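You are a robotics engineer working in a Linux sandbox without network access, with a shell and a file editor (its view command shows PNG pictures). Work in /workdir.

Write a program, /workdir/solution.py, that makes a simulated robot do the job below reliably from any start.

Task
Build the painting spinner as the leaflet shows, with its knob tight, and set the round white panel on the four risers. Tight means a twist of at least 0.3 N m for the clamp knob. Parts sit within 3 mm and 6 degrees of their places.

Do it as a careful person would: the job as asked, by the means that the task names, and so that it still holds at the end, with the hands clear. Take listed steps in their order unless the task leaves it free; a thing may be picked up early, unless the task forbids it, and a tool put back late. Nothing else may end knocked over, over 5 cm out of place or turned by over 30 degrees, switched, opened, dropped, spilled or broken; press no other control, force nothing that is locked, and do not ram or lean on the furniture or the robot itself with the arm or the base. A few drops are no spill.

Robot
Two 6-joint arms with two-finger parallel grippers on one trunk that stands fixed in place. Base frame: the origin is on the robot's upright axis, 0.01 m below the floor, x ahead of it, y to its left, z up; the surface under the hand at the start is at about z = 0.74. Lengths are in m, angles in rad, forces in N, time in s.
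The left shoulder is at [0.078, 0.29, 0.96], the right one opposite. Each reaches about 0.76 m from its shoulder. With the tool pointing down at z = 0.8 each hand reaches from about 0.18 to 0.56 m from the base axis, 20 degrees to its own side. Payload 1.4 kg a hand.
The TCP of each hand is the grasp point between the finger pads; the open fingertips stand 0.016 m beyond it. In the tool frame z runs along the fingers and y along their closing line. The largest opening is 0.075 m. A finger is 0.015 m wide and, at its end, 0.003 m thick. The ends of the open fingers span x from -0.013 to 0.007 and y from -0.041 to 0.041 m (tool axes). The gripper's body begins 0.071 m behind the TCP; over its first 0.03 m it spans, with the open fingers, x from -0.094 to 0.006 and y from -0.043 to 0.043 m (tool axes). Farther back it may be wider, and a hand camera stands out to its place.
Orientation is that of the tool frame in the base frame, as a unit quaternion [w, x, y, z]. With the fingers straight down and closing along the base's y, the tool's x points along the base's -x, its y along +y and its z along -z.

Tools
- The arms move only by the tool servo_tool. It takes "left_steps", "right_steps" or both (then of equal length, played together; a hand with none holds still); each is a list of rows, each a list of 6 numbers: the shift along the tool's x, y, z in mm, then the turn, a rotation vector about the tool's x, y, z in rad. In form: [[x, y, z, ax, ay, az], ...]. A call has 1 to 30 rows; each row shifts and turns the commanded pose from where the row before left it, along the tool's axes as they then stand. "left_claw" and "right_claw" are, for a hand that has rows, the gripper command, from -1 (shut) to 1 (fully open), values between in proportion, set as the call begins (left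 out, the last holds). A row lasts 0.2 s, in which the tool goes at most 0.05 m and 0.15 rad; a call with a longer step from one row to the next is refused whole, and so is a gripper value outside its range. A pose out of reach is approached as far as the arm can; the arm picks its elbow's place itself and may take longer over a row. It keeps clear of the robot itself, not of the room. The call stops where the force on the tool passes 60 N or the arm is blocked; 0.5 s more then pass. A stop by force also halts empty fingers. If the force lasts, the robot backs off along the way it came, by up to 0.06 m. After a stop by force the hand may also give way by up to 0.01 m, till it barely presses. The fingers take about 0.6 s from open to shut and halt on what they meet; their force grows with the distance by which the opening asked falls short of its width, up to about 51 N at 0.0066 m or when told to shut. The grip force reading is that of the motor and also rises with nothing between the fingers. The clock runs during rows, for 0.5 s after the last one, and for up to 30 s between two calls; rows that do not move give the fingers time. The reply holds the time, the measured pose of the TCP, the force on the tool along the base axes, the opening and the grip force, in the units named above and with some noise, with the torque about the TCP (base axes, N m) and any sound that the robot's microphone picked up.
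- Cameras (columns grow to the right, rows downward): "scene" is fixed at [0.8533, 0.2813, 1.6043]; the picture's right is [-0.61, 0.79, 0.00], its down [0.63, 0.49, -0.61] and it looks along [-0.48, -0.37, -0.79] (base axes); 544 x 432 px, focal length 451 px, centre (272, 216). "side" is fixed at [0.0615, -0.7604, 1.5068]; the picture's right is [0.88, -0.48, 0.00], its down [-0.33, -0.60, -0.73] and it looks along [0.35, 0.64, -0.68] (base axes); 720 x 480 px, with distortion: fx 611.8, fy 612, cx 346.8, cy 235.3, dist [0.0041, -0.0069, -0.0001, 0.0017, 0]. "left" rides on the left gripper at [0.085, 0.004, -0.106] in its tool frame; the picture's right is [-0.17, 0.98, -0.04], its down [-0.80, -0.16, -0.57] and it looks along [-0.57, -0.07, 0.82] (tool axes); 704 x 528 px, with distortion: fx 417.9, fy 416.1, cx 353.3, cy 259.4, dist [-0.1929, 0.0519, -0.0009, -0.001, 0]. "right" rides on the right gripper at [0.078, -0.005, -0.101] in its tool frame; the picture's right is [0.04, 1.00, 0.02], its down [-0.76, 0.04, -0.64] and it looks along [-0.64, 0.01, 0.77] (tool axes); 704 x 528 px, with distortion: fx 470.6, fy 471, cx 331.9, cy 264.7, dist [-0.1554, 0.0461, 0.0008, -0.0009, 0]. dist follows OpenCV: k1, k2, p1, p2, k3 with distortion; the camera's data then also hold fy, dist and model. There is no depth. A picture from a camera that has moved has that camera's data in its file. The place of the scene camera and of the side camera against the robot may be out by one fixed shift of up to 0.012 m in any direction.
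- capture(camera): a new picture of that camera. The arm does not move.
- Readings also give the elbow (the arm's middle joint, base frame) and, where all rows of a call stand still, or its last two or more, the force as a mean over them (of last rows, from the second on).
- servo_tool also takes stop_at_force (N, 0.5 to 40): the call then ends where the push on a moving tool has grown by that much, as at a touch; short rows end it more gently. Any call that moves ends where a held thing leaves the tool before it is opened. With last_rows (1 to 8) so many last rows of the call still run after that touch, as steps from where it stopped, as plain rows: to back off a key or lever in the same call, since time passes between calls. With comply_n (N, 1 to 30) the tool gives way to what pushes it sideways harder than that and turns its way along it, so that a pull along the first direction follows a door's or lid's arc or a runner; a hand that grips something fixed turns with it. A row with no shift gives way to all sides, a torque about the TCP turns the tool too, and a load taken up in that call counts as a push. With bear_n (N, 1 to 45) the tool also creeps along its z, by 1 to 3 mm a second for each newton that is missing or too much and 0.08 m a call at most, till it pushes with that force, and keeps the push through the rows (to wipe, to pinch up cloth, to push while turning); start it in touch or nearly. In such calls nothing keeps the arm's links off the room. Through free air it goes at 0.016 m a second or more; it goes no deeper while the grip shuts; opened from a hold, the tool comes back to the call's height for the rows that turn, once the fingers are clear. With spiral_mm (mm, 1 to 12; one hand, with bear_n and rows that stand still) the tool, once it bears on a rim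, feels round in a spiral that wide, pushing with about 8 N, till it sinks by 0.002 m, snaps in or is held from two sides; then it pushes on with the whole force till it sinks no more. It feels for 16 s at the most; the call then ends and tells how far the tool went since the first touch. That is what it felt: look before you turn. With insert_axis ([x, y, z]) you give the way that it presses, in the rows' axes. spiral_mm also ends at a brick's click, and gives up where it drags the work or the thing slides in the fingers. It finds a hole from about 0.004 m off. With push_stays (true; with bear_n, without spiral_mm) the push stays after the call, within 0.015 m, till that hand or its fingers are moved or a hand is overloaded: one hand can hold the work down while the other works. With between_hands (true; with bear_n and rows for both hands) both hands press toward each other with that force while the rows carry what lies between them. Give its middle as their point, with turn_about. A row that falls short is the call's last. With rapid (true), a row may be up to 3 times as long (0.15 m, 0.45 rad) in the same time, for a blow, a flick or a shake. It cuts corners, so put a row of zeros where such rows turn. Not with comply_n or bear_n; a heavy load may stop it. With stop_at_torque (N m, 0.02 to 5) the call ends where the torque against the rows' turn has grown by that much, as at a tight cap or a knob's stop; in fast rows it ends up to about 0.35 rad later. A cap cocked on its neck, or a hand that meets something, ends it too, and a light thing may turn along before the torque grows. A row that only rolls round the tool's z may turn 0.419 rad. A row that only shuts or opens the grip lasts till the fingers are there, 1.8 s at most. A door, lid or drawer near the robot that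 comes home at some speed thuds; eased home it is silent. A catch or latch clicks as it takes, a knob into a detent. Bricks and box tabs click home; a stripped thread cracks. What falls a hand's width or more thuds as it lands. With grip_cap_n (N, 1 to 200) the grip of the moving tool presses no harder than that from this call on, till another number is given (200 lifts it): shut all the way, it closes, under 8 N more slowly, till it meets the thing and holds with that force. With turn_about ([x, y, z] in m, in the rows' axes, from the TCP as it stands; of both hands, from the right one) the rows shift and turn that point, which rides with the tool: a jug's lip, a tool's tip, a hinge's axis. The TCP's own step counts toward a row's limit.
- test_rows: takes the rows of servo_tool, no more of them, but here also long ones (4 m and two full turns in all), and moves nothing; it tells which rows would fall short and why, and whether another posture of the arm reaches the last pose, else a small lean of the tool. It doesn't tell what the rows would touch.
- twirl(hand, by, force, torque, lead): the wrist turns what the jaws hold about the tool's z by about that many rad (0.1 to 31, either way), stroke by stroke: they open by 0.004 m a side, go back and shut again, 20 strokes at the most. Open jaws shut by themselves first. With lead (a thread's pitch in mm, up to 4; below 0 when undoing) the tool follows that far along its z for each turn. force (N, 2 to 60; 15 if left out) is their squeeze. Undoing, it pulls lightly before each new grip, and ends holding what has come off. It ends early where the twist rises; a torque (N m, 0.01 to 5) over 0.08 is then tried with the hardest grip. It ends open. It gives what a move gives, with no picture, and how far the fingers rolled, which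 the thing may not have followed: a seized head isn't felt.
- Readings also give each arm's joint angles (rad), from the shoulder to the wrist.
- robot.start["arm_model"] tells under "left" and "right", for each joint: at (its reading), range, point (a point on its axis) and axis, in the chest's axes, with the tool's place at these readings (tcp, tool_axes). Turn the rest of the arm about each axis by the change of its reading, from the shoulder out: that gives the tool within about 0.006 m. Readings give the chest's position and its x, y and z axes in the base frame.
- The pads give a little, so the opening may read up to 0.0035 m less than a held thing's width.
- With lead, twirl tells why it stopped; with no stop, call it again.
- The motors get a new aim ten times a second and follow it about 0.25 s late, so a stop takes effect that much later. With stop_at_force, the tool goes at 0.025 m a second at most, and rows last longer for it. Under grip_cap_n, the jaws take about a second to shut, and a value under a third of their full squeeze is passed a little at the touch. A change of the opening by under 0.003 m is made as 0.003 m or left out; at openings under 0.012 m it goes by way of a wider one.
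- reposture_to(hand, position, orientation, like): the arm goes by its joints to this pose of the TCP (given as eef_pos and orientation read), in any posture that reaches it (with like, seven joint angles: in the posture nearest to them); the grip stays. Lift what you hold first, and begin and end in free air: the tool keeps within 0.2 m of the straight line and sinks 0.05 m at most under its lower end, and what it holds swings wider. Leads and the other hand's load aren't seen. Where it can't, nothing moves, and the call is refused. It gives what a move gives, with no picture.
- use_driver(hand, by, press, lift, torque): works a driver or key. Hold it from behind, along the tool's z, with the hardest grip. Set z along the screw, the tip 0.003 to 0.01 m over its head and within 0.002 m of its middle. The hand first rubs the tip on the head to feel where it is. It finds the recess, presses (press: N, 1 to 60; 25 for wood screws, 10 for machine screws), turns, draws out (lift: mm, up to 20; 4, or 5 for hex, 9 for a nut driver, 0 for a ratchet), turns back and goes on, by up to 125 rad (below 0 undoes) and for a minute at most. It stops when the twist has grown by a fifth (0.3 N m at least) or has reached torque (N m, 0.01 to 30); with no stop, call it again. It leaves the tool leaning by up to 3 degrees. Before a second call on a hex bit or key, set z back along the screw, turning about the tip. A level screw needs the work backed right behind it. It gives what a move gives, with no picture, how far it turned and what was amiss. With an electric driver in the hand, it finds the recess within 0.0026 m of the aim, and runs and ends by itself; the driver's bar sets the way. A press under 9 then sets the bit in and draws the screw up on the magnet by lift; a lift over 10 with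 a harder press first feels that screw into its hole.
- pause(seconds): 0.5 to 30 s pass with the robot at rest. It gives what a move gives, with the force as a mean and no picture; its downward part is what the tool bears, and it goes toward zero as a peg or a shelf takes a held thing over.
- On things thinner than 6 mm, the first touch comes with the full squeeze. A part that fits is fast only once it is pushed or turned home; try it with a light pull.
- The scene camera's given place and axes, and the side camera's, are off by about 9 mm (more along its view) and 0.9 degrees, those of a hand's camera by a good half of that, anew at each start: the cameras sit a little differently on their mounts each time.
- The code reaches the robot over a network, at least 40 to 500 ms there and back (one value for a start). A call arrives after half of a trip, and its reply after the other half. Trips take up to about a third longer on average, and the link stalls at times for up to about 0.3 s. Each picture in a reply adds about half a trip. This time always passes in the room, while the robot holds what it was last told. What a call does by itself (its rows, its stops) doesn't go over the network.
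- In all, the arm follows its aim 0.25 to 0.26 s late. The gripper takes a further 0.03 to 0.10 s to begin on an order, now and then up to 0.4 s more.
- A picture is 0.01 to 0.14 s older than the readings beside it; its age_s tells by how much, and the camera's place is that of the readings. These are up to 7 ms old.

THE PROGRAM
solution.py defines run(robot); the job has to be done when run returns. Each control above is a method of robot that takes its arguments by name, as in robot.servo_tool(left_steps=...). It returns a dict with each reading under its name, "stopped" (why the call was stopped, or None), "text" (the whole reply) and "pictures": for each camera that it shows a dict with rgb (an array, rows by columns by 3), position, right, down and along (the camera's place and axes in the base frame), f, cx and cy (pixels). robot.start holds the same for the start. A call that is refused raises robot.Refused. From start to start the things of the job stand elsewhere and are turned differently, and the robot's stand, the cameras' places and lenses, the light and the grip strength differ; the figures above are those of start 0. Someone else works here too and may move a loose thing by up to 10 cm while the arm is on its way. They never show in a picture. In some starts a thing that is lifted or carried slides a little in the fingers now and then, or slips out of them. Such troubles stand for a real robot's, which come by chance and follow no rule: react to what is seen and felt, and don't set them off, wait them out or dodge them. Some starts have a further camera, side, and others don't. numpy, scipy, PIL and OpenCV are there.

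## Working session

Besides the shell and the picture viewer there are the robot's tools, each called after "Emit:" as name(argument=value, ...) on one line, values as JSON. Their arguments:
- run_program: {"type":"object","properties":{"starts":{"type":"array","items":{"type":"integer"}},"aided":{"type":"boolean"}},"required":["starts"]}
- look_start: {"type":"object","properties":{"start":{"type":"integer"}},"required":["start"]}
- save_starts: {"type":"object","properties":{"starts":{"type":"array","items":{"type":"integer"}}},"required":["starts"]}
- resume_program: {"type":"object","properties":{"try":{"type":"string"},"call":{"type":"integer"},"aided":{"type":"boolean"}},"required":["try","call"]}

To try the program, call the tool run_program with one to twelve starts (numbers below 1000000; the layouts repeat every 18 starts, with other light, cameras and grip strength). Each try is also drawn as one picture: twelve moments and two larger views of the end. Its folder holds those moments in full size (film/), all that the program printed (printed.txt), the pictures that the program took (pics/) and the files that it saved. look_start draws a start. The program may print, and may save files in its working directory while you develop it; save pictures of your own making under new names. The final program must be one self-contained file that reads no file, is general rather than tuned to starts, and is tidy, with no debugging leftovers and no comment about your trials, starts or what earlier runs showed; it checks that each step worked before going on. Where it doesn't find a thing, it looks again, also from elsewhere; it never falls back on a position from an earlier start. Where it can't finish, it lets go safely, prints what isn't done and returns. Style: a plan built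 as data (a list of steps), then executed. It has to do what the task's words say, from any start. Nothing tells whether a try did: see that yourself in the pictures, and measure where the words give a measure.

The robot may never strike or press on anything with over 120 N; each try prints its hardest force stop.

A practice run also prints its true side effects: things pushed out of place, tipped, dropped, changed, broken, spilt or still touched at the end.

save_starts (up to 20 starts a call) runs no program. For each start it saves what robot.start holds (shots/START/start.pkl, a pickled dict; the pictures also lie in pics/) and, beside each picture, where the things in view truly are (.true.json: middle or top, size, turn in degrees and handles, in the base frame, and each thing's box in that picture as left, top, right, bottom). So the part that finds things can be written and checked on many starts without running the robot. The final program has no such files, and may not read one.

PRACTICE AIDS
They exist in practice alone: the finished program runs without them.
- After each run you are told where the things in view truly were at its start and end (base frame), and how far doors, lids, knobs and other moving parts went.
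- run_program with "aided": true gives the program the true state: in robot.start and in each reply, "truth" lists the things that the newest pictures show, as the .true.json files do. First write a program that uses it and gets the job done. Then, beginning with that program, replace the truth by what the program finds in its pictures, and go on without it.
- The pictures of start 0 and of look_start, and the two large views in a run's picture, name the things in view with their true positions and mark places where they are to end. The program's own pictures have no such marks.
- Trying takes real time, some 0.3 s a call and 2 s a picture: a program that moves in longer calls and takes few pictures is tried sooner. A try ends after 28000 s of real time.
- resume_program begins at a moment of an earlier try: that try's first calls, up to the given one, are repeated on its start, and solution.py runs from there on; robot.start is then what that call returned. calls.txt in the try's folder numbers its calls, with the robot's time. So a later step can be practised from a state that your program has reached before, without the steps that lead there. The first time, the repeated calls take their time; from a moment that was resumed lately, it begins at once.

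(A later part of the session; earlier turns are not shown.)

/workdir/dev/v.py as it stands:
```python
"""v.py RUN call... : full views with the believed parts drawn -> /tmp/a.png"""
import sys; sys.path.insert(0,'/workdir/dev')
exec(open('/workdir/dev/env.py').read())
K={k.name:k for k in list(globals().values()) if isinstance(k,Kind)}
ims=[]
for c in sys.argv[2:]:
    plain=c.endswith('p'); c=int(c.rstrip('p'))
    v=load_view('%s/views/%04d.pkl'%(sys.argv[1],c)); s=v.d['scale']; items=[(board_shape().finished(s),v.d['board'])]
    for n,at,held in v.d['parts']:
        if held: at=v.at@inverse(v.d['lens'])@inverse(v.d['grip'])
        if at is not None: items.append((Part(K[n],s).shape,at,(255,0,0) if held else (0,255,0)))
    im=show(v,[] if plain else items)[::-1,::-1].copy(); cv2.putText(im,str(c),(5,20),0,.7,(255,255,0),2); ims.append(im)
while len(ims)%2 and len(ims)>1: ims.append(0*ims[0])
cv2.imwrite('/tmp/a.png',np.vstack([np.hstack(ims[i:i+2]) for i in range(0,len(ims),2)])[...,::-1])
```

```bash
cd /workdir && ls runs | tail -15 && W=170 dev/tr 043_start210 2>/dev/null | grep -n -i "riser" | head -60
```

```text
042_start200
042_start201
043_start192
043_start195
043_start196
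043_start202
043_start203
043_start204
043_start205
043_start206
043_start207
043_start209
043_start210
043_start214
S
2:43 fit#2 confirm riser sc .67 n501 [450.2 -224.4 782.9] tilt .0 [-.67 -.76 -.21] [.67]
3:43 fit#3 confirm riser sc .67 n508 [501.3 -229.1 782.9] tilt .0 [-1. -.52 -.18] [.67]
4:43 fit#4 confirm riser sc .63 n503 [552.9 -234. 782.9] tilt .0 [-.87 -.56 -.14] [.63]
5:43 fit#5 confirm riser sc .69 n488 [604.4 -238.9 783.] tilt .0 [-.84 -.48 -.1] [.69]
400:642 take riser right 6.67 lean 24.02 24.00
401:645 fit#75 confirm riser sc .00 n0 [598.4 -244.9 783.] tilt .0 [-6. -6. 0.] [.03]
402:645 TROUBLE set riser 1 in its arm's middle hole the riser is not where it was ['fit_part', 'take', 'reach_for', 'approach', 'refresh', 'refresh']
418:662 fit#76 fallen riser sc .07 n275 [530.4 -197.2 874.7] tilt 4.3
419:668 fit#77 confirm riser sc .56 n246 [604.5 -238.9 783.1] tilt .0 [-.77 -.55 .05] [.56]
420:668 take riser right 7.36 lean 23.99 24.00
421:672 fit#78 confirm riser sc .00 n0 [598.5 -244.9 783.1] tilt .0 [-6. -6. 0.] [.03]
422:672 TROUBLE set riser 1 in its arm's middle hole the riser is not where it was ['fit_part', 'take', 'reach_for', 'approach', 'refresh', 'refresh']
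438:689 fit#79 fallen riser sc .12 n264 [529.4 -197.5 876.5] tilt 4.4
439:695 fit#80 confirm riser sc .57 n245 [604.5 -239.2 783.1] tilt .0 [-.78 -.85 .01] [.57]
440:695 take riser right 7.24 lean 23.99 24.00
441:699 fit#81 confirm riser sc .00 n0 [598.5 -245.2 783.1] tilt .0 [-6. -6. 0.] [-0.]
442:699 TROUBLE set riser 1 in its arm's middle hole the riser is not where it was ['fit_part', 'take', 'reach_for', 'approach', 'refresh', 'refresh']
458:716 fit#82 fallen riser sc .10 n274 [529.1 -197.6 876.6] tilt 2.1
459:722 fit#83 confirm riser sc .55 n242 [604.3 -239.1 783.1] tilt .0 [-.95 -.73 .03] [.55]
460:722 take riser right 7.12 lean 23.99 24.00
461:726 fit#84 confirm riser sc .00 n0 [598.3 -245.1 783.1] tilt .0 [-6. -6. 0.] [.02]
462:726 TROUBLE set riser 1 in its arm's middle hole the riser is not where it was ['fit_part', 'take', 'reach_for', 'approach', 'refresh', 'refresh']
478:743 fit#85 fallen riser sc .10 n273 [529.2 -197.3 876.5] tilt 2.0
479:749 fit#86 confirm riser sc .59 n246 [604.5 -239.3 783.1] tilt .0 [-.78 -.92 0.] [.59]
480:749 take riser right 9.02 lean 24.00 24.00
481:753 fit#87 confirm riser sc .00 n0 [598.5 -245.3 783.1] tilt .0 [-6. -6. 0.] [.03]
482:753 TROUBLE set riser 1 in its arm's middle hole the riser is not where it was ['fit_part', 'take', 'reach_for', 'approach', 'refresh', 'refresh']
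498:770 fit#88 fallen riser sc .10 n264 [529.5 -197.2 876.2] tilt 2.0
499:776 fit#89 confirm riser sc .57 n247 [604.4 -239.3 783.1] tilt .0 [-.83 -.91 .02] [.57]
500:776 take riser right 8.42 lean 24.00 24.00
501:780 fit#90 confirm riser sc .00 n0 [598.4 -245.3 783.1] tilt .0 [-6. -6. 0.] [-.01]
502:780 TROUBLE set riser 1 in its arm's middle hole the riser is not where it was ['fit_part', 'take', 'reach_for', 'approach', 'refresh', 'refresh']
518:796 fit#91 fallen riser sc .09 n265 [529.7 -196.8 875.6] tilt 3.6
519:802 fit#92 confirm riser sc .56 n247 [604.4 -239.2 783.1] tilt .0 [-.91 -.85 .03] [.56]
520:802 take riser right 9.44 lean 23.99 24.00
521:806 fit#93 confirm riser sc .00 n0 [598.4 -245.2 783.1] tilt .0 [-6. -6. 0.] [.02]
522:806 TROUBLE set riser 1 in its arm's middle hole the riser is not where it was ['fit_part', 'take', 'reach_for', 'approach', 'refresh', 'refresh']
538:822 fit#94 fallen riser sc .07 n262 [530. -197. 875.1] tilt 4.1
539:828 fit#95 confirm riser sc .63 n248 [604.7 -239.2 783.1] tilt .0 [-.58 -.84 0.] [.63]
540:828 take riser right 7.52 lean 24.00 24.00
541:832 fit#96 confirm riser sc .00 n0 [598.7 -245.2 783.1] tilt .0 [-6. -6. 0.] [.01]
542:832 TROUBLE set riser 1 in its arm's middle hole the riser is not where it was ['fit_part', 'take', 'reach_for', 'approach', 'refresh', 'refresh']
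558:848 fit#97 fallen riser sc .10 n273 [529.2 -197.2 876.2] tilt 2.3
559:854 fit#98 confirm riser sc .57 n247 [604.5 -239.8 783.] tilt .0 [-.81 -1.45 -.05] [.57]
560:854 take riser right 9.20 lean 24.00 24.00
561:858 fit#99 confirm riser sc .00 n0 [598.5 -245.8 783.] tilt .0 [-6. -6. 0.] [.02]
562:858 TROUBLE set riser 1 in its arm's middle hole the riser is not where it was ['fit_part', 'take', 'reach_for', 'approach', 'refresh', 'refresh']
```

```bash
cd /workdir && cat src/65_finder.py && cat src/90_run.py
```

```text
# ---------------------------------------------------------------- finding parts

def is_among(at, points):
    return any(norm(place(at) - point) < 20 for point in points)


class Finder(Bench):
    """Finds parts: likely spots by their colour, then their poses by their edges."""

    CELL = 3  # of the map of the table
    MAP = np.arange(-215, 270, CELL), np.arange(-560, 680, CELL)

    def tints(self, view):
        """A picture's colours against the board's, and how much there is of edges and of corners at each pixel."""
        pixels = view.project(carry(self.board, self.scale * grid(span(140, 20), span(400, 20), [0])))
        seen = view.shows(pixels)
        logs = np.log(view.image + 10)
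        grey = np.median(sample(logs, pixels[seen]) if seen.sum() > 20 else logs.reshape(-1, 3), axis=0)
        edges = norm(cv2.morphologyEx(logs, cv2.MORPH_GRADIENT, np.ones((3, 3))), axis=2)
        corners = np.sqrt(cv2.cornerMinEigenVal(logs.mean(2), 9).clip(0))
        return packed(blur(np.dstack([logs - grey, ramp(edges, .1, .4), ramp(corners, .015, .07)]), 1.5))

    def table_map(self, views, cells, solids):
        """The pictures' tints at the cells of the map, and how well each is seen past these solids."""
        total, weights = 0, 1e-6
        for view in views:
            if view.tints is None:
                view.tints = self.tints(view)
            pixels, nearness = view.project(cells), 300 / norm(cells - place(view.at), axis=1).clip(250)
            weight = sample(view.clear_of(solids, 6), pixels) / 255 * nearness ** 3
            total, weights = total + weight[:, None] * sample(view.tints, pixels), weights + weight
        size = len(self.MAP[0]), len(self.MAP[1])
        return (total.T / weights).reshape(-1, *size), weights.reshape(size).clip(0, .3) / .3

    def contrast(self, part, colour, seen, yaw):
        """How far a patch of the part's size stands out from all its sides, at each cell."""
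        reach = part.shape.corners.max(0) + 2 if part.kind is ARM else norm(part.shape.corners[:, :2], axis=1).max()
        offsets = span(np.max(reach) + 15, self.CELL)
        local = carry(rolls(Z, -yaw), grid(offsets, offsets, [0]))
        beyond = (np.abs(local) - reach)[:, :2].max(1) if part.kind is ARM else norm(local, axis=1) - reach
        side = np.round(heading(local / reach) / (90 * DEG)) % 4
        kernels = [beyond < 0] + [(beyond > 3) & (beyond < 13) & (side == i) for i in range(4)]
        both = np.dstack([colour * seen, seen]).astype(np.float32)
        sums = np.array([cv2.filter2D(both, -1, (k / k.sum()).reshape(len(offsets), -1)) for k in kernels])
        means = sums[..., 0] / (sums[..., 1] + .01)
        return (means[0] - .7 * means[1:].max(0) - .3 * means[1:].mean(0)) * sums[0, ..., 1] ** 2

    def holes(self, part, colour, seen, yaw):
        """How well an arm's row of holes shows, at each cell."""
        offsets = span(part.shape.size, self.CELL)
        local = np.abs(carry(rolls(Z, -yaw), grid(offsets, offsets, [0]))) / self.scale
        apart = norm(local[:, None] - np.outer((0, *ARM_HOLES), X), axis=2).min(1)
        holes, wood = apart < 6, (apart > 10) & (local[:, 1] < 5)
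        kernel = (holes / holes.sum() - wood / wood.sum()).reshape(len(offsets), -1)
        return cv2.filter2D(np.float32(colour * seen), -1, kernel)

    def likely_spots(self, part, views, sign, count):
        """Place, yaw in degrees and merit of the spots that show most of a sign of the part."""
        spots, solids = [], [carry(at, corners) for shape, at in self.things([part]) for corners in shape.solids]
        for floor in self.floors(part):
            top = floor - 2 + {HUB: HUB_PLATE, FOOT: 10, RISER: 20}.get(part.kind, part.height)
            cells = carry(self.board, grid(*self.MAP, [top - self.board[2, 3]]))
            higher = [corners for corners in solids if corners[:, 2].max() > top + 8]
            tints, seen = self.table_map(views, cells, higher)
            seen.flat[self.room_shape.distance(carry(inverse(self.board), cells)) < 3] = 0
            for yaw in range(0, 180, 3) if part.kind is ARM else (0,):
                merit = sign(part, part.kind.colour(Tints(*tints)), seen, yaw)
                peaks = np.flatnonzero((merit == cv2.dilate(merit, np.ones((15, 15)))) & (merit > .02))
                spots += [(cells[i], yaw + heading(self.board[:3, 0]) / DEG, merit.flat[i]) for i in peaks]
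        chosen = []
        for spot in sorted(spots, key=lambda spot: -spot[2]):
            if len(chosen) < count and all(norm((spot[0] - other[0])[:2]) > 25 for other in chosen):
                chosen.append(spot)
        return chosen

    def floors(self, part):
        """The heights at which a part may lie: on the board, on the table, and on its stand or on something low."""
        return self.board[2, 3] + self.scale * np.array([0, BOARD_LOW[2], PANEL_STAND if part.kind is PANEL else 13])

    def views_of(self, part, point, views, count=5):
        """The pictures that show most of what lies at a point."""
        ring = point + level(np.arange(12) * np.pi / 6) * part.shape.size * np.tile([.4, .9], 6)[:, None]
        worth = np.array([view.shows(view.project(ring)).mean() ** 2 / norm(place(view.at) - point) for view in views])
        return [views[i] for i in np.argsort(-worth)[:count] if worth[i] > .3 * worth.max()]

    def floors_at(self, part, point):
        """Those of the floors that there are near a point."""
        local = carry(inverse(self.board), point[None])[0] / self.scale
        beyond = np.maximum(BOARD_LOW - local, local - BOARD_HIGH)[:2].max()
        low = np.r_[point[:2], self.board[2, 3] + 8][None]
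        on_top = any(shape.distance(carry(inverse(at), low))[0] < 7 for shape, at in self.things([part]))
        return self.floors(part)[[beyond < 20, beyond > -20, on_top or part.kind is PANEL]]

    def locate(self, part, views, point, yaw, odd):
        """The part's best pose near a point, out of the usual ones or the odd ones."""
        views, others = self.views_of(part, point, views), self.things([part])
        flat, leaning = part.attitudes(yaw)
        choices = ([(part.odd_attitudes(yaw), leeway([5, 5, 2], 8), 1)] if odd else
                   [(flat, leeway([5, 5, .15], [.1, .1, 5]), 1.15), (leaning, leeway([5, 5, .5], 5), 1)])
        fits = []
        for height, (poses, freedom, favour) in product(self.floors_at(part, point), choices):
            poses = part.resting(pose(point) @ poses, height)
            guesses = scan(views[:3 if odd else 5], part.shape, poses, level_shifts(22, 2), others[:1])
            for guess in guesses[:12 if odd else 3]:
                found = fit(views, part.shape, guess, freedom, (8, 6) * odd + (4, 3, 2, 1.5), others)
                if not any(part.shape.cuts_into(raised(found.at, 1.5), *thing) for thing in others):
                    fits.append(((found.score * favour - .2) * np.sqrt(found.count), found))
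        for _, found in sorted(fits, key=lambda pair: -pair[0])[:3]:
            if not (part.kind is ARM and runs_on(views, part.shape, found, others)):
                return rescored(views, part.shape, found, others)
        return None

    def spot(self, part, views, examined):
        """The best fit of a part anywhere in some pictures, or None, and whether it leaves no doubt.

        Poor fits don't count at the points that have been examined closely.
        """
        best, most, sure = None, 0, False
        for odd, sign in product((False, True), (self.holes, self.contrast) if part.kind is ARM else (self.contrast,)):
            for point, yaw, merit in [] if sure else self.likely_spots(part, views, sign, 3 if odd else 6):
                found = merit / 2 + .65 > most and self.locate(part, views, point, yaw, odd)
                trace("  spot", part.kind.name, odd, point.round(), float(merit), found and (round(found.evidence, 2), found.count, int(found.witnesses)))  # dev
                if found and (found.evidence > .27 or not is_among(found.at, examined)):
                    worth = found.evidence + min(merit / 2, found.evidence) + .05 * min(found.witnesses, 3)
                    if worth > most:
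                        best, most, sure = found, worth, worth > .62 and found.evidence > .3 and found.witnesses >= 3
        return best, sure

    def seek(self, part, views, last_chance=True):
        """Find a part in some pictures, with a closer look at what they leave in doubt; tells whether it was found."""
        examined = []
        while True:
            found, sure = self.spot(part, views, examined)
            seen_closely = found and is_among(found.at, examined)
            if sure or seen_closely and last_chance:
                part.at, part.lost = found.at, False
                trace_fit("found", self.views_of(part, place(found.at), views)[:1], part, found, sure, [true_of(part.kind.name.split()[-1], found.at)])  # dev
                return True
            if not found or seen_closely or len(examined) > 3 * last_chance:
                return False
            examined.append(place(found.at))
            with suppress(NoWay):
                views = views + self.look_from_sides(place(found.at), 230 + part.shape.size)

    def confirm(self, part, views, guess, reach=6):
        """See whether a part lies about where it is expected, and note exactly where; tells whether it does."""
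        views, others = self.views_of(part, place(guess), views), self.in_sight([part])
        if not views:
            return False
        near, far = (scan(views, part.shape, [guess], level_shifts(most, 1), others)[0] for most in (reach, 35))
        slant = .1 if abs(guess[2, 2]) > .995 else .5
        freedom = leeway([3, 3, .1], [slant, slant, 3])
        found, rival = (best_fit(views, part.shape, starts, freedom, others, (4, 3, 2, 1.5))
                        for starts in ([near], [far, *part.lookalikes(near)]))
        trace_fit("confirm", views[:1], part, found, gap(found.at, guess)[:3], rival.score)  # dev
        least = .08 if part.kind is WASHER and len(views) == 1 else .18  # the washer is as grey as the board
        if found.score - 1 / np.sqrt(found.count + 1) < least:
            return False
        if rival.evidence > found.evidence + .1:
            if norm(place(rival.at) - place(guess)) > reach + 2:
                return False
            found = rival
        part.at, part.lost = found.at, False
        return True

    def search(self, part):
        """Look for a part where it was last, in its holder if that is near, round about, and then everywhere."""
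        part.lost = True
        if part.at is not None:
            point = np.r_[place(part.at)[:2], self.floors(part)[2]]
            views = self.look_from_sides(point, 260 + part.shape.size)
            if part.home is not None and norm((place(part.home) - point)[:2]) < 80:
                self.confirm(part, views, part.home)
            if not part.lost or self.seek(part, views, last_chance=False):
                return
        views = self.look_round()
        if not (part.home is not None and self.confirm(part, views, part.home) or self.seek(part, views)):
            raise Trouble(f"the {part.kind.name} is not to be seen")

    def take_stock(self):
        """Find the board and all parts of the kit; those that come in holders are sought there first."""
        self.parts = []
        views = self.survey()
        for kind, home in ((FOOT, 0 * Z), *((RISER, hole) for hole in RACK_HOLES), (WASHER, WASHER_PEG)):
            part = Part(kind, self.scale)
            part.home = self.board @ pose(self.scale * home + part.height / 2 * Z)
            self.parts.append(part)
            self.confirm(part, views, part.home)
        self.parts += [Part(kind, self.scale) for kind in (PANEL, KNOB, SHIELD, BEARING, ARM, ARM, HUB, COLLAR)]
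        for part in sorted(self.parts, key=lambda part: part.kind is WASHER):
            if part.lost:
                self.seek(part, views)


# ---------------------------------------------------------------- the job

PLAN = [
    ("find the parts", Builder.take_stock),
    ("put the spacer collar on the spindle", Builder.fit_part, COLLAR),
    ("put the ball bearing on the collar", Builder.fit_part, BEARING),
    ("put the drip shield on the bearing", Builder.fit_part, SHIELD),
    ("put the hub on the spindle", Builder.fit_part, HUB),
    ("lay an arm in the hub, notch up", Builder.fit_part, ARM),
    ("lay the other arm across it, notch down", Builder.fit_part, ARM),
    ("put the washer on the stud", Builder.fit_part, WASHER),
    ("screw the clamp knob tight", Builder.screw_on_knob),
    *[(f"set riser {number} in its arm's middle hole", Builder.fit_part, RISER) for number in (1, 2, 3, 4)],
    ("see that all four risers stand", Builder.check_risers),
    ("lay the panel on the risers", Builder.lay_panel),
]
ATTEMPTS = 9


def carry_out(builder, words, action, *arguments):
    """Do one step, trying again after trouble; tells whether it was done."""
    builder.unrest = 0.
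    for attempt in range(ATTEMPTS):
        try:
            if attempt:
                builder.recover()
            action(builder, *arguments)
            return True
        except (Trouble, builder.robot.Refused) as trouble:
            trace("TROUBLE", words, trouble, [f.name for f in _tb.extract_tb(trouble.__traceback__)][1:])  # dev
            checkpoint(builder, "trouble")  # dev
            print(f"Could not yet {words}: {trouble}")
    return False


def run(robot):
    robot = _Robot(robot)  # dev
    if STATE: return resume(robot)  # dev
    builder, steps = Builder(robot), list(PLAN)
    while steps and carry_out(builder, *steps[0]):
        steps.pop(0)
        builder.done = len(PLAN) - len(steps); checkpoint(builder, PLAN[builder.done - 1][0])  # dev
    builder.finish()
    print("Not done: " + "; ".join(step[0] for step in steps) if steps else "The spinner is built.")
```

```bash
cd /workdir && W=170 dev/tr 043_start210 630 675 "tie\|CHECKP" | head -50; cd dev && python v.py 043_start210 645
```

```text
631 foot .66 534 [-1.81 2.66 .6]
631 rotor 3 .59 2036 [.12 .27 .48 -.1 -.1 -2.75] hu(570 -87 842 y-84 t0)
631 rotor 1 .65 890 [-.12 -.03 -.09 0 0. -.02] hu(570 -87 842 y-84 t0)
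631 rotor 1 .70 748 [.03 -.08 -.07 .01 -.03 .04] hu(570 -87 842 y-84 t0)
631 fit#74 seated clamp knob sc .70 n300 [575.1 -98.1 872.9] tilt .2 [.01 -.1 .54 .04 .21 0.] ['kn(570 -87 873 y-125 t0)']
631 spin 60.00 right 1.67
634 foot .73 32 [.88 .89 .08]
634 rotor 3 .55 582 [-.08 1.19 .6 -.17 -.06 -.11] hu(570 -87 842 y-84 t0)
642 foot .60 11 [.28 1.19 .04]
642 rotor 3 .55 509 [.18 .33 .78 -.05 -.11 -.23] hu(570 -88 842 y-24 t0)
642 take riser right 6.67 lean 24.02 24.00
645 fit#75 confirm riser sc .00 n0 [598.4 -244.9 783.] tilt .0 [-6. -6. 0.] [.03]
645 TROUBLE set riser 1 in its arm's middle hole the riser is not where it was ['fit_part', 'take', 'reach_for', 'approach', 'refresh', 'refresh']
656 foot .72 542 [-.02 -.05 .65]
656 rotor 3 .60 2022 [-.05 -.23 .73 -.08 -.07 .04] hu(570 -88 842 y-24 t0)
656 rotor 1 .67 787 [.01 -.16 -.11 -.02 .01 -.05] hu(570 -88 842 y-24 t0)
656 rotor 1 .69 823 [.05 -.01 -.08 -.05 -.09 -0.] hu(570 -88 842 y-24 t0)
662 foot .72 540 [.05 .17 .53]
662 rotor 3 .61 2025 [.04 -.26 .63 -.08 -.08 .06] hu(570 -88 842 y-24 t0)
662 rotor 1 .67 795 [0 -.15 -.11 -.03 .01 -.04] hu(570 -88 842 y-24 t0)
662 rotor 1 .69 823 [.05 0 -.08 -.04 -.09 -.01] hu(570 -88 842 y-24 t0)
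662 fit#76 fallen riser sc .07 n275 [530.4 -197.2 874.7] tilt 4.3
668 fit#77 confirm riser sc .56 n246 [604.5 -238.9 783.1] tilt .0 [-.77 -.55 .05] [.56]
668 take riser right 7.36 lean 23.99 24.00
672 fit#78 confirm riser sc .00 n0 [598.5 -244.9 783.1] tilt .0 [-6. -6. 0.] [.03]
672 TROUBLE set riser 1 in its arm's middle hole the riser is not where it was ['fit_part', 'take', 'reach_for', 'approach', 'refresh', 'refresh']
```

```bash
cd /workdir && cat src/70_hands.py
```

```text
# ---------------------------------------------------------------- handling

APPROACH = 45  # length of the straight way to and from a grip
SPREADS = (20, 9)  # by how much the fingers open beyond a part's width, with room and without
EASY = 4  # the cost up to which a plan isn't worth improving


@dataclass
class Carry:
    """Which arm takes a part, by which grip, and to which pose."""
    cost: float = np.inf
    part: Part = None
    arm: Arm = None
    grip: np.ndarray = None
    goal: np.ndarray = None
    action: object = None  # the method that carries out a plan which only prepares for another
    second: object = None  # what the other arm does
    stroke: float = 0.  # how far the part can be turned at a time

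    def __lt__(self, other):
        return self.cost < other.cost

    def __bool__(self):
        return bool(self.cost < np.inf)


class Hands(Finder):
    """Takes parts and puts them down."""

    unrest = 0.  # by how much costs are shaken, so that another try goes another way
    random = np.random.default_rng(0)
    THROAT = throat_shape()

    # ---- planning

    def strain(self, arm, tools, rise, most_lean=62 * DEG):
        """How awkward these tool poses are, with the ways back and up from them; inf if out of reach."""
        lean = np.pi - tilt(tools)
        costs, near = np.full(lean.shape, np.inf), lean < most_lean
        near[near] = arm.slack(arm.joints(tools[near])) > -.09
        if near.any():
            read = arm.reading(tools[near])
            slack = arm.slack(arm.joints(np.stack([read, raised(read, rise), backed(read, APPROACH)]))).min(0)
            costs[near] = np.where(slack > .05, 3 * ramp(slack, .35, .05) ** 2, np.inf)
        slant = (lean / (50 * DEG)) ** 2 + 2 * ramp(lean, 40 * DEG, 60 * DEG)
        return costs + slant + self.unrest * self.random.random(costs.shape)

    def spindles(self):
        """The parts onto which others are slipped."""
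        return [part for part in self.parts if part.kind in (FOOT, HUB)]

    def pinches(self, part, tools):
        """Whether another part reaches in between the fingers at these poses."""
        others = self.things([part, *self.spindles()])[1:]
        return any(self.THROAT.apart(tools, *thing, 8.).min() < 8 for thing in others)

    def squeeze(self, arm, part, at, grip):
        """How tight it is round the open hand at a grip (inf if it doesn't fit), and how far it may open."""
        tools = np.concatenate([raised(at @ grip, [3, 13, 28]), backed(raised(at @ grip, 3), [20, APPROACH])])
        room = min(self.room_for(arm.body, tools, [part]).min(),
                   arm.body.distance(carry(inverse(grip), part.shape.skin)).min())
        options = [(np.inf, part.width(grip) + SPREADS[-1])]
        for penalty, spread in enumerate(SPREADS) if room > 4 and not self.pinches(part, tools[:3]) else ():
            opening = min(part.width(grip) + spread, FULL_OPENING)
            gaps = self.room_at(arm, tools, opening, [part])
            cost = 2 * penalty + 1.5 * ramp(gaps[0], 4.5, 2) + 3 * ramp(gaps[1:].min(), 12, 2) ** 2
            if gaps.min() > 2:
                options.append((cost + 2 * ramp(room, 30, 4) ** 2, opening))
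            if gaps.min() > 2 and cost < 2 or gaps.min() < -4:
                break
        return min(options)

    def hidden(self, arm, part, at, grip):
        """The share of a part that other things hide from the camera as the hand comes to a grip."""
        points, eye = carry(at, part.shape.skin[::5]), place(backed(at @ grip, APPROACH) @ arm.lens)
        hidden = [shape.hides(carry(inverse(where), points), carry(inverse(where), eye[None])[0], -1)
                  for shape, where in self.things([part]) if where[2, 3] > at[2, 3] + 15]
        return np.any(hidden, axis=0).mean()

    def takings(self, part, at=None, shallow=False):
        """For each arm that can take a part: the arm, its grips and their costs."""
        if at is None and self.holder(part):
            return [(self.holder(part), self.holder(part).grip[None], np.zeros(1))]
        at, (grips, drawbacks), found = part.at if at is None else at, part.grips(shallow), []
        for arm in self.arms:
            costs = drawbacks[:, None] + self.strain(arm, at @ grips, 25) + 4 * np.abs((at @ grips)[..., 2, 1])
            choices = []
            for row, row_costs in zip(grips, costs):
                index, cost = cheapest(row_costs, lambda i: self.squeeze(arm, part, at, row[i])[0])
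                if index:
                    choices.append((row[index], cost + 3 * self.hidden(arm, part, at, row[index])))
            if choices:
                found.append((arm, *map(np.array, zip(*choices))))
        return found if found or shallow or part.kind not in (COLLAR, KNOB) else self.takings(part, at, True)

    def plan(self, part, takings, goals, rise, clear_of=()):
        """The easiest way to lower a part to one of some goals; goals(arm, grips) gives their poses and costs."""
        best = Carry()
        for arm, grips, costs in takings:
            poses, extra = goals(arm, grips)
            poses = np.broadcast_to(poses, (len(poses), *grips.shape))

            def tightness(i, j):
                if any(part.shape.apart(poses[i, j][None], *thing)[0] < 12 for thing in clear_of):
                    return np.inf
                return self.squeeze(arm, part, poses[i, j], grips[j])[0]

            index, cost = cheapest(costs + extra + self.strain(arm, poses @ grips, rise), tightness, 80)
            if cost < best.cost:
                best = Carry(cost, part, arm, grips[index[1]], poses[index].copy())
        return best

    def plan_to(self, part, seats, rise, takings=None, costs=0.):
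        takings = self.takings(part) if takings is None else takings
        return self.plan(part, takings, lambda *_: (seats[:, None], np.reshape(costs, (-1, 1))), rise)

    def free_spots(self, part):
        """Clear spots on the board, those in easy reach of both arms first."""
        spots = carry(self.board, self.scale * grid(np.arange(-135, 120, 15), np.arange(-60, 390, 15), [0]))
        room = np.min([shape.distance(carry(inverse(at), spots + 8 * Z)) for shape, at in self.things([part])[1:]]
                      + [norm(spots - self.on_board(WASHER_PEG), axis=1) - 15], axis=0) - min(part.shape.size, 30)
        reach = np.max([norm((spots - arm.root)[:, :2], axis=1) for arm in self.arms], axis=0)
        chosen = []
        for i in np.argsort(reach + 4 * (45 - room).clip(0) + 2 * (320 - spots[:, 0]).clip(0)):
            if room[i] > 15 and all(norm(spots[i] - other) > 50 for other in chosen):
                chosen.append(spots[i])
        return chosen[:10]

    def plan_aside(self, part, onward=lambda at: 0., may_topple=False):
        """The easiest way to put a part on a clear spot; onward(pose) tells what it costs to go on from there."""
        def goals(arm, grips):
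            yaw, pitch = grid(heading(spot - arm.root) + span(105, 15) * DEG, span(56, 8) * DEG).T
            poses = pointing(yaw, pitch)[:, None] @ inverse(grips)
            poses[..., :3, 3] = spot
            poses, lean = part.resting(poses, spot[2]), np.abs(tilt(poses) - lie)
            drop = (spot[2] + .5 - carry(poses @ grips, FINGER[1:3])[..., 2].min(-1)).clip(0, 10)
            poses = raised(poses, drop)
            corners = carry(inverse(self.board) @ poses, part.shape.corners) / self.scale
            fine = (((corners > BOARD_LOW - 15) & (corners < BOARD_HIGH + 15))[..., :2].all((-1, -2))
                    & (carry(poses @ grips, arm.body.corners)[..., 2].min(-1) > spot[2] + 2)
                    & ((lean < part.steady_lean()) | may_topple))
            averted = np.abs(wrap(heading(poses[..., :3, 2]) - heading(arm.root - spot)))
            return poses, np.where(fine, drop + lean / (5 * DEG) + np.sin(lie) * (4 + 6 * averted), np.inf)

        best, takings = Carry(), self.takings(part)
        for tried, spot in enumerate(self.free_spots(part)):
            for lie in part.lies():
                plan = self.plan(part, takings, goals, 25, self.things([part])[1:])
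                if plan < best:
                    cost = plan.cost + 1 + onward(part.settled(plan.goal, spot[2]))
                    best = min(best, replace(plan, cost=cost, action=self.set_aside))
            if best and tried >= 2:
                break
        return best

    def plan_drag(self, part):
        """The easiest way to draw a part along under the shut fingertips, to where it can be taken."""
        if self.holder(part) or abs(part.at[2, 2]) < .99:
            return Carry()
        distance, direction = grid((20, 45, 90), heading(self.board[:3, 0]) + np.arange(8) * 45 * DEG).T
        goals = pose(distance[:, None] * level(direction)) @ part.at
        tools = pointing(*grid(np.arange(24) * 15 * DEG, span(48, 8) * DEG).T) @ pose(-PAD)
        tools = pose(place(part.at)) @ raised(tools, part.height / 2 - carry(tools, FINGER[1:3])[..., 2].min(1))
        grips, plans = inverse(part.at) @ tools, [Carry()]
        for goal in goals[self.board_shape.distance(carry(inverse(self.board), place(goals))) < 50]:
            way = nudged(raised(part.at, 3), np.linspace(0, 1, 6)[:, None] * gap(goal, part.at))
            if goal[0, 3] > 230 and self.room_for(part.shape, way, [part]).min() > -1.5:
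                onward = min((costs.min() for *_, costs in self.takings(part, goal)), default=np.inf)
                for arm in self.arms if onward < np.inf else ():
                    index, cost = cheapest(self.strain(arm, way[[0, -1], None] @ grips, 35).max(0), lambda i: (
                        0 if self.room_at(arm, way @ grips[i], 0, [part]).min() > 5 else np.inf))
                    if index:
                        plans.append(Carry(cost + onward + 8, part, arm, grips[index], goal, self.drag))
        return min(plans)

    def plan_pass(self, part, seats):
        """How one hand can pass a part to the other, low over the board, to get it the right way up for these seats."""
        poses = pose(self.random.uniform((-110, -90, 70), (30, 90, 280), (6000, 3)) + place(self.board) * [1, 0, 1],
                     Rotation.from_quat(self.random.normal(size=(6000, 4))).as_rotvec())
        poses = poses[(self.room_for(part.shape, poses, [part]) > 30)
                      & (part.shape.apart(poses, self.TRUNK, np.eye(4)) > 20)]
        wanted = part.grips()[0].reshape(-1, 4, 4)
        wanted = wanted[tilt(seats[0] @ wanted) > 135 * DEG]
        best, exposure = Carry(), (place(poses) - place(self.board)) @ [-.02, 0, .02] + 3 * np.abs(poses[:, 2, 0])
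        for giver, grips, costs in self.takings(part):
            taker = self.other(giver)
            giving = costs + exposure[:, None] + self.strain(giver, poses[:, None] @ grips, 0, 100 * DEG)
            taking = (in_batches(lambda some: self.strain(taker, some[:, None] @ wanted, 0, 100 * DEG), poses)
                      + self.strain(taker, seats[:, None] @ wanted, 45).min(0).clip(0, 5))
            side_by_side = norm(place(grips)[:, None] - place(wanted), axis=2) > 80
            rows = np.argsort(giving.min(1) + taking.min(1))[:60]

            def tightness(row, i, j):
                at = poses[rows[row]]
                tools = backed(at @ wanted[j], [0, APPROACH])
                hand, q = taker.hand(part.width(wanted[j]) + SPREADS[0]), taker.joints(taker.reading(tools))
                room = min(self.room_between(taker, q, [], at @ grips[i]).min(),
                           hand.apart(tools, giver.hand(45), at @ grips[i]).min(),
                           self.room_at(giver, (at @ grips[i])[None], 45, [part])[0])
                return 3 * ramp(room, 40, 15) + self.squeeze(taker, part, at, wanted[j])[0] if room > 15 else np.inf

            both = giving[rows, :, None] + taking[rows, None] + np.where(side_by_side, 0, np.inf)
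            index, cost = cheapest(both, tightness, 400)
            if cost < best.cost:
                taking = Carry(cost, part, taker, wanted[index[2]], poses[rows[index[0]]])
                best = Carry(cost, part, giver, grips[index[1]], taking.goal, self.turn_over, taking)
        return best

    # ---- doing

    def holder(self, part):
        return next((arm for arm in self.arms if arm.load is part), None)

    def sight_load(self, arm, views):
        """Note how the part sits in the fingers, where it may have slid or swung; tells whether it was seen.

        One picture tells the part's distance poorly, so it may change that only a little.
        """
        part, expected = arm.load, arm.load_at
        if not arm.holds():
            raise Trouble(f"the {part.kind.name} is not between the fingers")
        swings = about(place(arm.at @ pose(PAD)), np.outer(span(24, 3) * DEG, arm.at[:3, 1])) @ expected
        slid = scan(views, part.shape, swings, grid(span(12, 1), [0], span(12, 1)) @ arm.at[:3, :3].T)
        found = best_fit(views, part.shape, [expected, slid[0], *swings[[6, 7, 9, 10]], *part.lookalikes(expected)],
                         leeway([2, .8, 2], [.8, 3, .8], arm.at), self.things(), (10, 6, 4, 3, 2, 1.5))
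        trace_fit("held", views, part, found, arm.at[:3, :3].T @ gap(found.at, expected).reshape(2, 3).T * [1, 1 / DEG])  # dev
        change, ray = gap(found.at, expected)[:3], unit(place(expected) - place(views[0].at))
        seen = found.score > .27 + .1 * ramp(norm(change), 8, 20)
        if seen:
            along, likely = dot(change, ray), .7 + 1.5 * norm(np.cross(change, ray)) if found.witnesses < 2 else np.inf
            arm.grip = inverse(pose((np.clip(along, -likely, likely) - along) * ray) @ found.at) @ arm.at
        return seen

    def watch(self, arm, tools):
        """Bring the free hand's camera to where it sees this hand's load from the side, clear of these tool poses."""
        watcher, middle = self.other(arm), place(arm.load_at)
        skin = carry(inverse(arm.grip), arm.load.shape.skin)

        def drawback(tool):
            q, eye = watcher.joints(watcher.reading(tool))[None], place(tool @ watcher.lens)
            if any(self.room_between(watcher, q, [(watcher.hand(), tool[None])], at)[0] < 30 for at in tools):
                return np.inf
            between = heading(middle - eye) - heading(middle - place(arm.at @ arm.lens))
            hidden = arm.hand().hides(skin, carry(inverse(arm.at), eye[None])[0], 3).mean()
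            return 1.5 / ((1 - hidden) * np.sin(between) ** 2 + .05)

        watcher.open(FULL_OPENING)
        self.face(watcher, middle - 15 * Z, 290 + arm.load.shape.size / 2, 0, 10, drawback)

    def approach(self, part, arm, grip, opening):
        """Bring the fingers near a part, after a last look at it."""
        self.park(self.other(arm))
        arm.open(max(opening, 50))
        self.travel(arm, backed(part.at @ grip, APPROACH))
        self.refresh(part, self.look(arm))
        arm.open(opening)
        arm.glide(backed(part.at @ grip, 25))

    def reach_for(self, part, arm, grip):
        """Bring the open fingers round a part."""
        self.approach(part, arm, grip, self.squeeze(arm, part, part.at, grip)[1])
        arm.glide(raised(part.at @ grip, 3))
        arm.settle(part.at @ grip, 1)

    def refresh(self, part, view):
        if not self.confirm(part, [view], part.at):
            part.lost = True
            raise Trouble(f"the {part.kind.name} is not where it was")

    def close_on(self, part, arm, grip):
        arm.open(0)
        trace("gripped", arm.opening, part.width(grip), gap(part.at @ grip, arm.at))  # dev
        if not arm.holds(part.width(grip)):
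            part.lost = not self.holder(part)
            raise Trouble(f"the fingers missed the {part.kind.name}")
        arm.load, arm.grip_is_bad = part, False
        arm.grip = grip @ twist(untwist(inverse(part.at @ grip) @ arm.at) * [1, 0, 1, 0, 1, 0])

    def take(self, plan):
        """Grip a part and lift it, unless it is in the hand already."""
        part, arm, grip = plan.part, plan.arm, plan.grip
        trace("take", part.kind.name, arm.side, plan.cost, "lean", 180 - tilt(part.at @ grip) / DEG, 180 - tilt(plan.goal @ grip) / DEG)  # dev
        if arm.load is part:
            return
        self.reach_for(part, arm, grip)
        self.close_on(part, arm, grip)
        arm.glide(raised(arm.at, self.lift_for(part)), 8)
        self.sight_load(arm, [self.look(arm, at_load=True)])

    def let_go(self, arm, rise=35):
        """Ease off, open the fingers and lift the hand clear."""
        part, tool = arm.load, arm.at
        part.at, arm.load = arm.load_at, None
        if norm(place(arm.aim) - place(arm.read)) > 3:
            arm.push(tool)
        arm.open(self.squeeze(arm, part, part.at, arm.grip)[1])
        arm.glide(raised(tool, rise))

    def set_aside(self, plan):
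        """Put a part on the board, and see how it has come to lie."""
        part, arm = plan.part, plan.arm
        self.take(plan)
        tool, doubt = plan.goal @ plan.grip, 25 * arm.grip_is_bad
        self.park(self.other(arm))
        self.travel(arm, raised(tool, 25 + doubt))
        seen = self.sight_load(arm, [self.look(arm, at_load=True)])
        tool = part.resting(tool @ inverse(arm.grip), self.board[2, 3]) @ arm.grip
        if seen:
            arm.glide(raised(tool, 7))
        arm.sink(tool, 1)
        self.let_go(arm)
        settled = part.settled(part.at, self.board[2, 3])
        steady = seen and abs(tilt(settled) - tilt(part.at)) <= 14 * DEG
        if not (steady and self.confirm(part, [self.look(arm)], settled)):
            self.search(part)

    def drag(self, plan):
        """Draw a part along under the shut fingertips, and see where it has got to."""
        part, arm = plan.part, plan.arm
        self.approach(part, arm, plan.grip, 0)
        arm.settle(raised(part.at @ plan.grip, 5), 1)
        arm.sink(part.at @ plan.grip, -4)
        arm.sweep(lambda share: pose(share * (place(plan.goal) - place(part.at))) @ arm.aim, 4)
        arm.glide(raised(arm.at, 35))
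        self.search(part)

    def turn_over(self, giving):
        """Turn a part the right way up by passing it from one hand to the other."""
        taking = giving.second
        part, giver, taker = giving.part, giving.arm, taking.arm
        self.take(giving)
        self.park(taker)
        self.travel(giver, giving.goal @ giver.grip)
        taker.open(part.width(taking.grip) + SPREADS[0])
        self.travel(taker, backed(giver.load_at @ taking.grip, APPROACH))
        views, expected = [self.look(taker, at_load=True)], giver.load_at
        guess = scan(views, part.shape, [expected], grid(*[span(8, 1)] * 3))[0]
        found = best_fit(views, part.shape, [expected, guess], leeway(4, 1.5), (), (14, 10, 6, 4, 3, 2))
        trace_fit("passed", views, part, found, gap(found.at, expected) * [1, 1, 1, 57, 57, 57])  # dev
        part.at = found.at if found.score > .3 else expected
        taker.glide(backed(part.at @ taking.grip, 25))
        taker.settle(part.at @ taking.grip, 1)
        self.close_on(part, taker, taking.grip)
        giver.load = None
        giver.open(giver.opening + SPREADS[0])
        giver.glide(backed(giver.at, APPROACH))
        self.park(giver)
        self.sight_load(taker, [self.look(taker, at_load=True)])

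    def lift_for(self, part):
        """How far a part has to be lifted straight to come free."""
        lifts = np.arange(25, 90, 10)
        free = self.room_for(part.shape, raised(part.at, lifts), [part]) > 6
        return lifts[free.argmax()]

    def withdraw(self, arm):
        """Bring the hand out of whatever is round it, by the freest straight way that doesn't run into anything."""
        ends = np.concatenate([raised(arm.at, [75, 50]), backed(raised(arm.at, [20, 0]), 50), raised(arm.at, [25])])
        ends, ways = ends[arm.slack(arm.joints(arm.reading(ends))) > .02], []
        for end in ends:
            tools = nudged(arm.at, np.linspace(0, 1, 11)[:, None] * gap(end, arm.at))
            q = arm.joints(arm.reading(tools))
            gaps = np.minimum(self.room_at(arm, tools), self.room_between(arm, q, [(arm.hand(), tools)]))
            if arm.load:
                gaps = np.minimum(gaps, self.room_for(arm.load.shape, tools @ inverse(arm.grip), self.spindles()))
            straight_up = norm((place(end) - place(arm.at))[:2]) < 1
            if (straight_up if arm.load else gaps[0] < 20) and gaps.min() > min(gaps[0], 4) - 3:
                ways.append((gaps.clip(None, 10).sum().round(), end))
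        if ways:
            arm.glide(max(ways, key=lambda way: way[0])[1])
```

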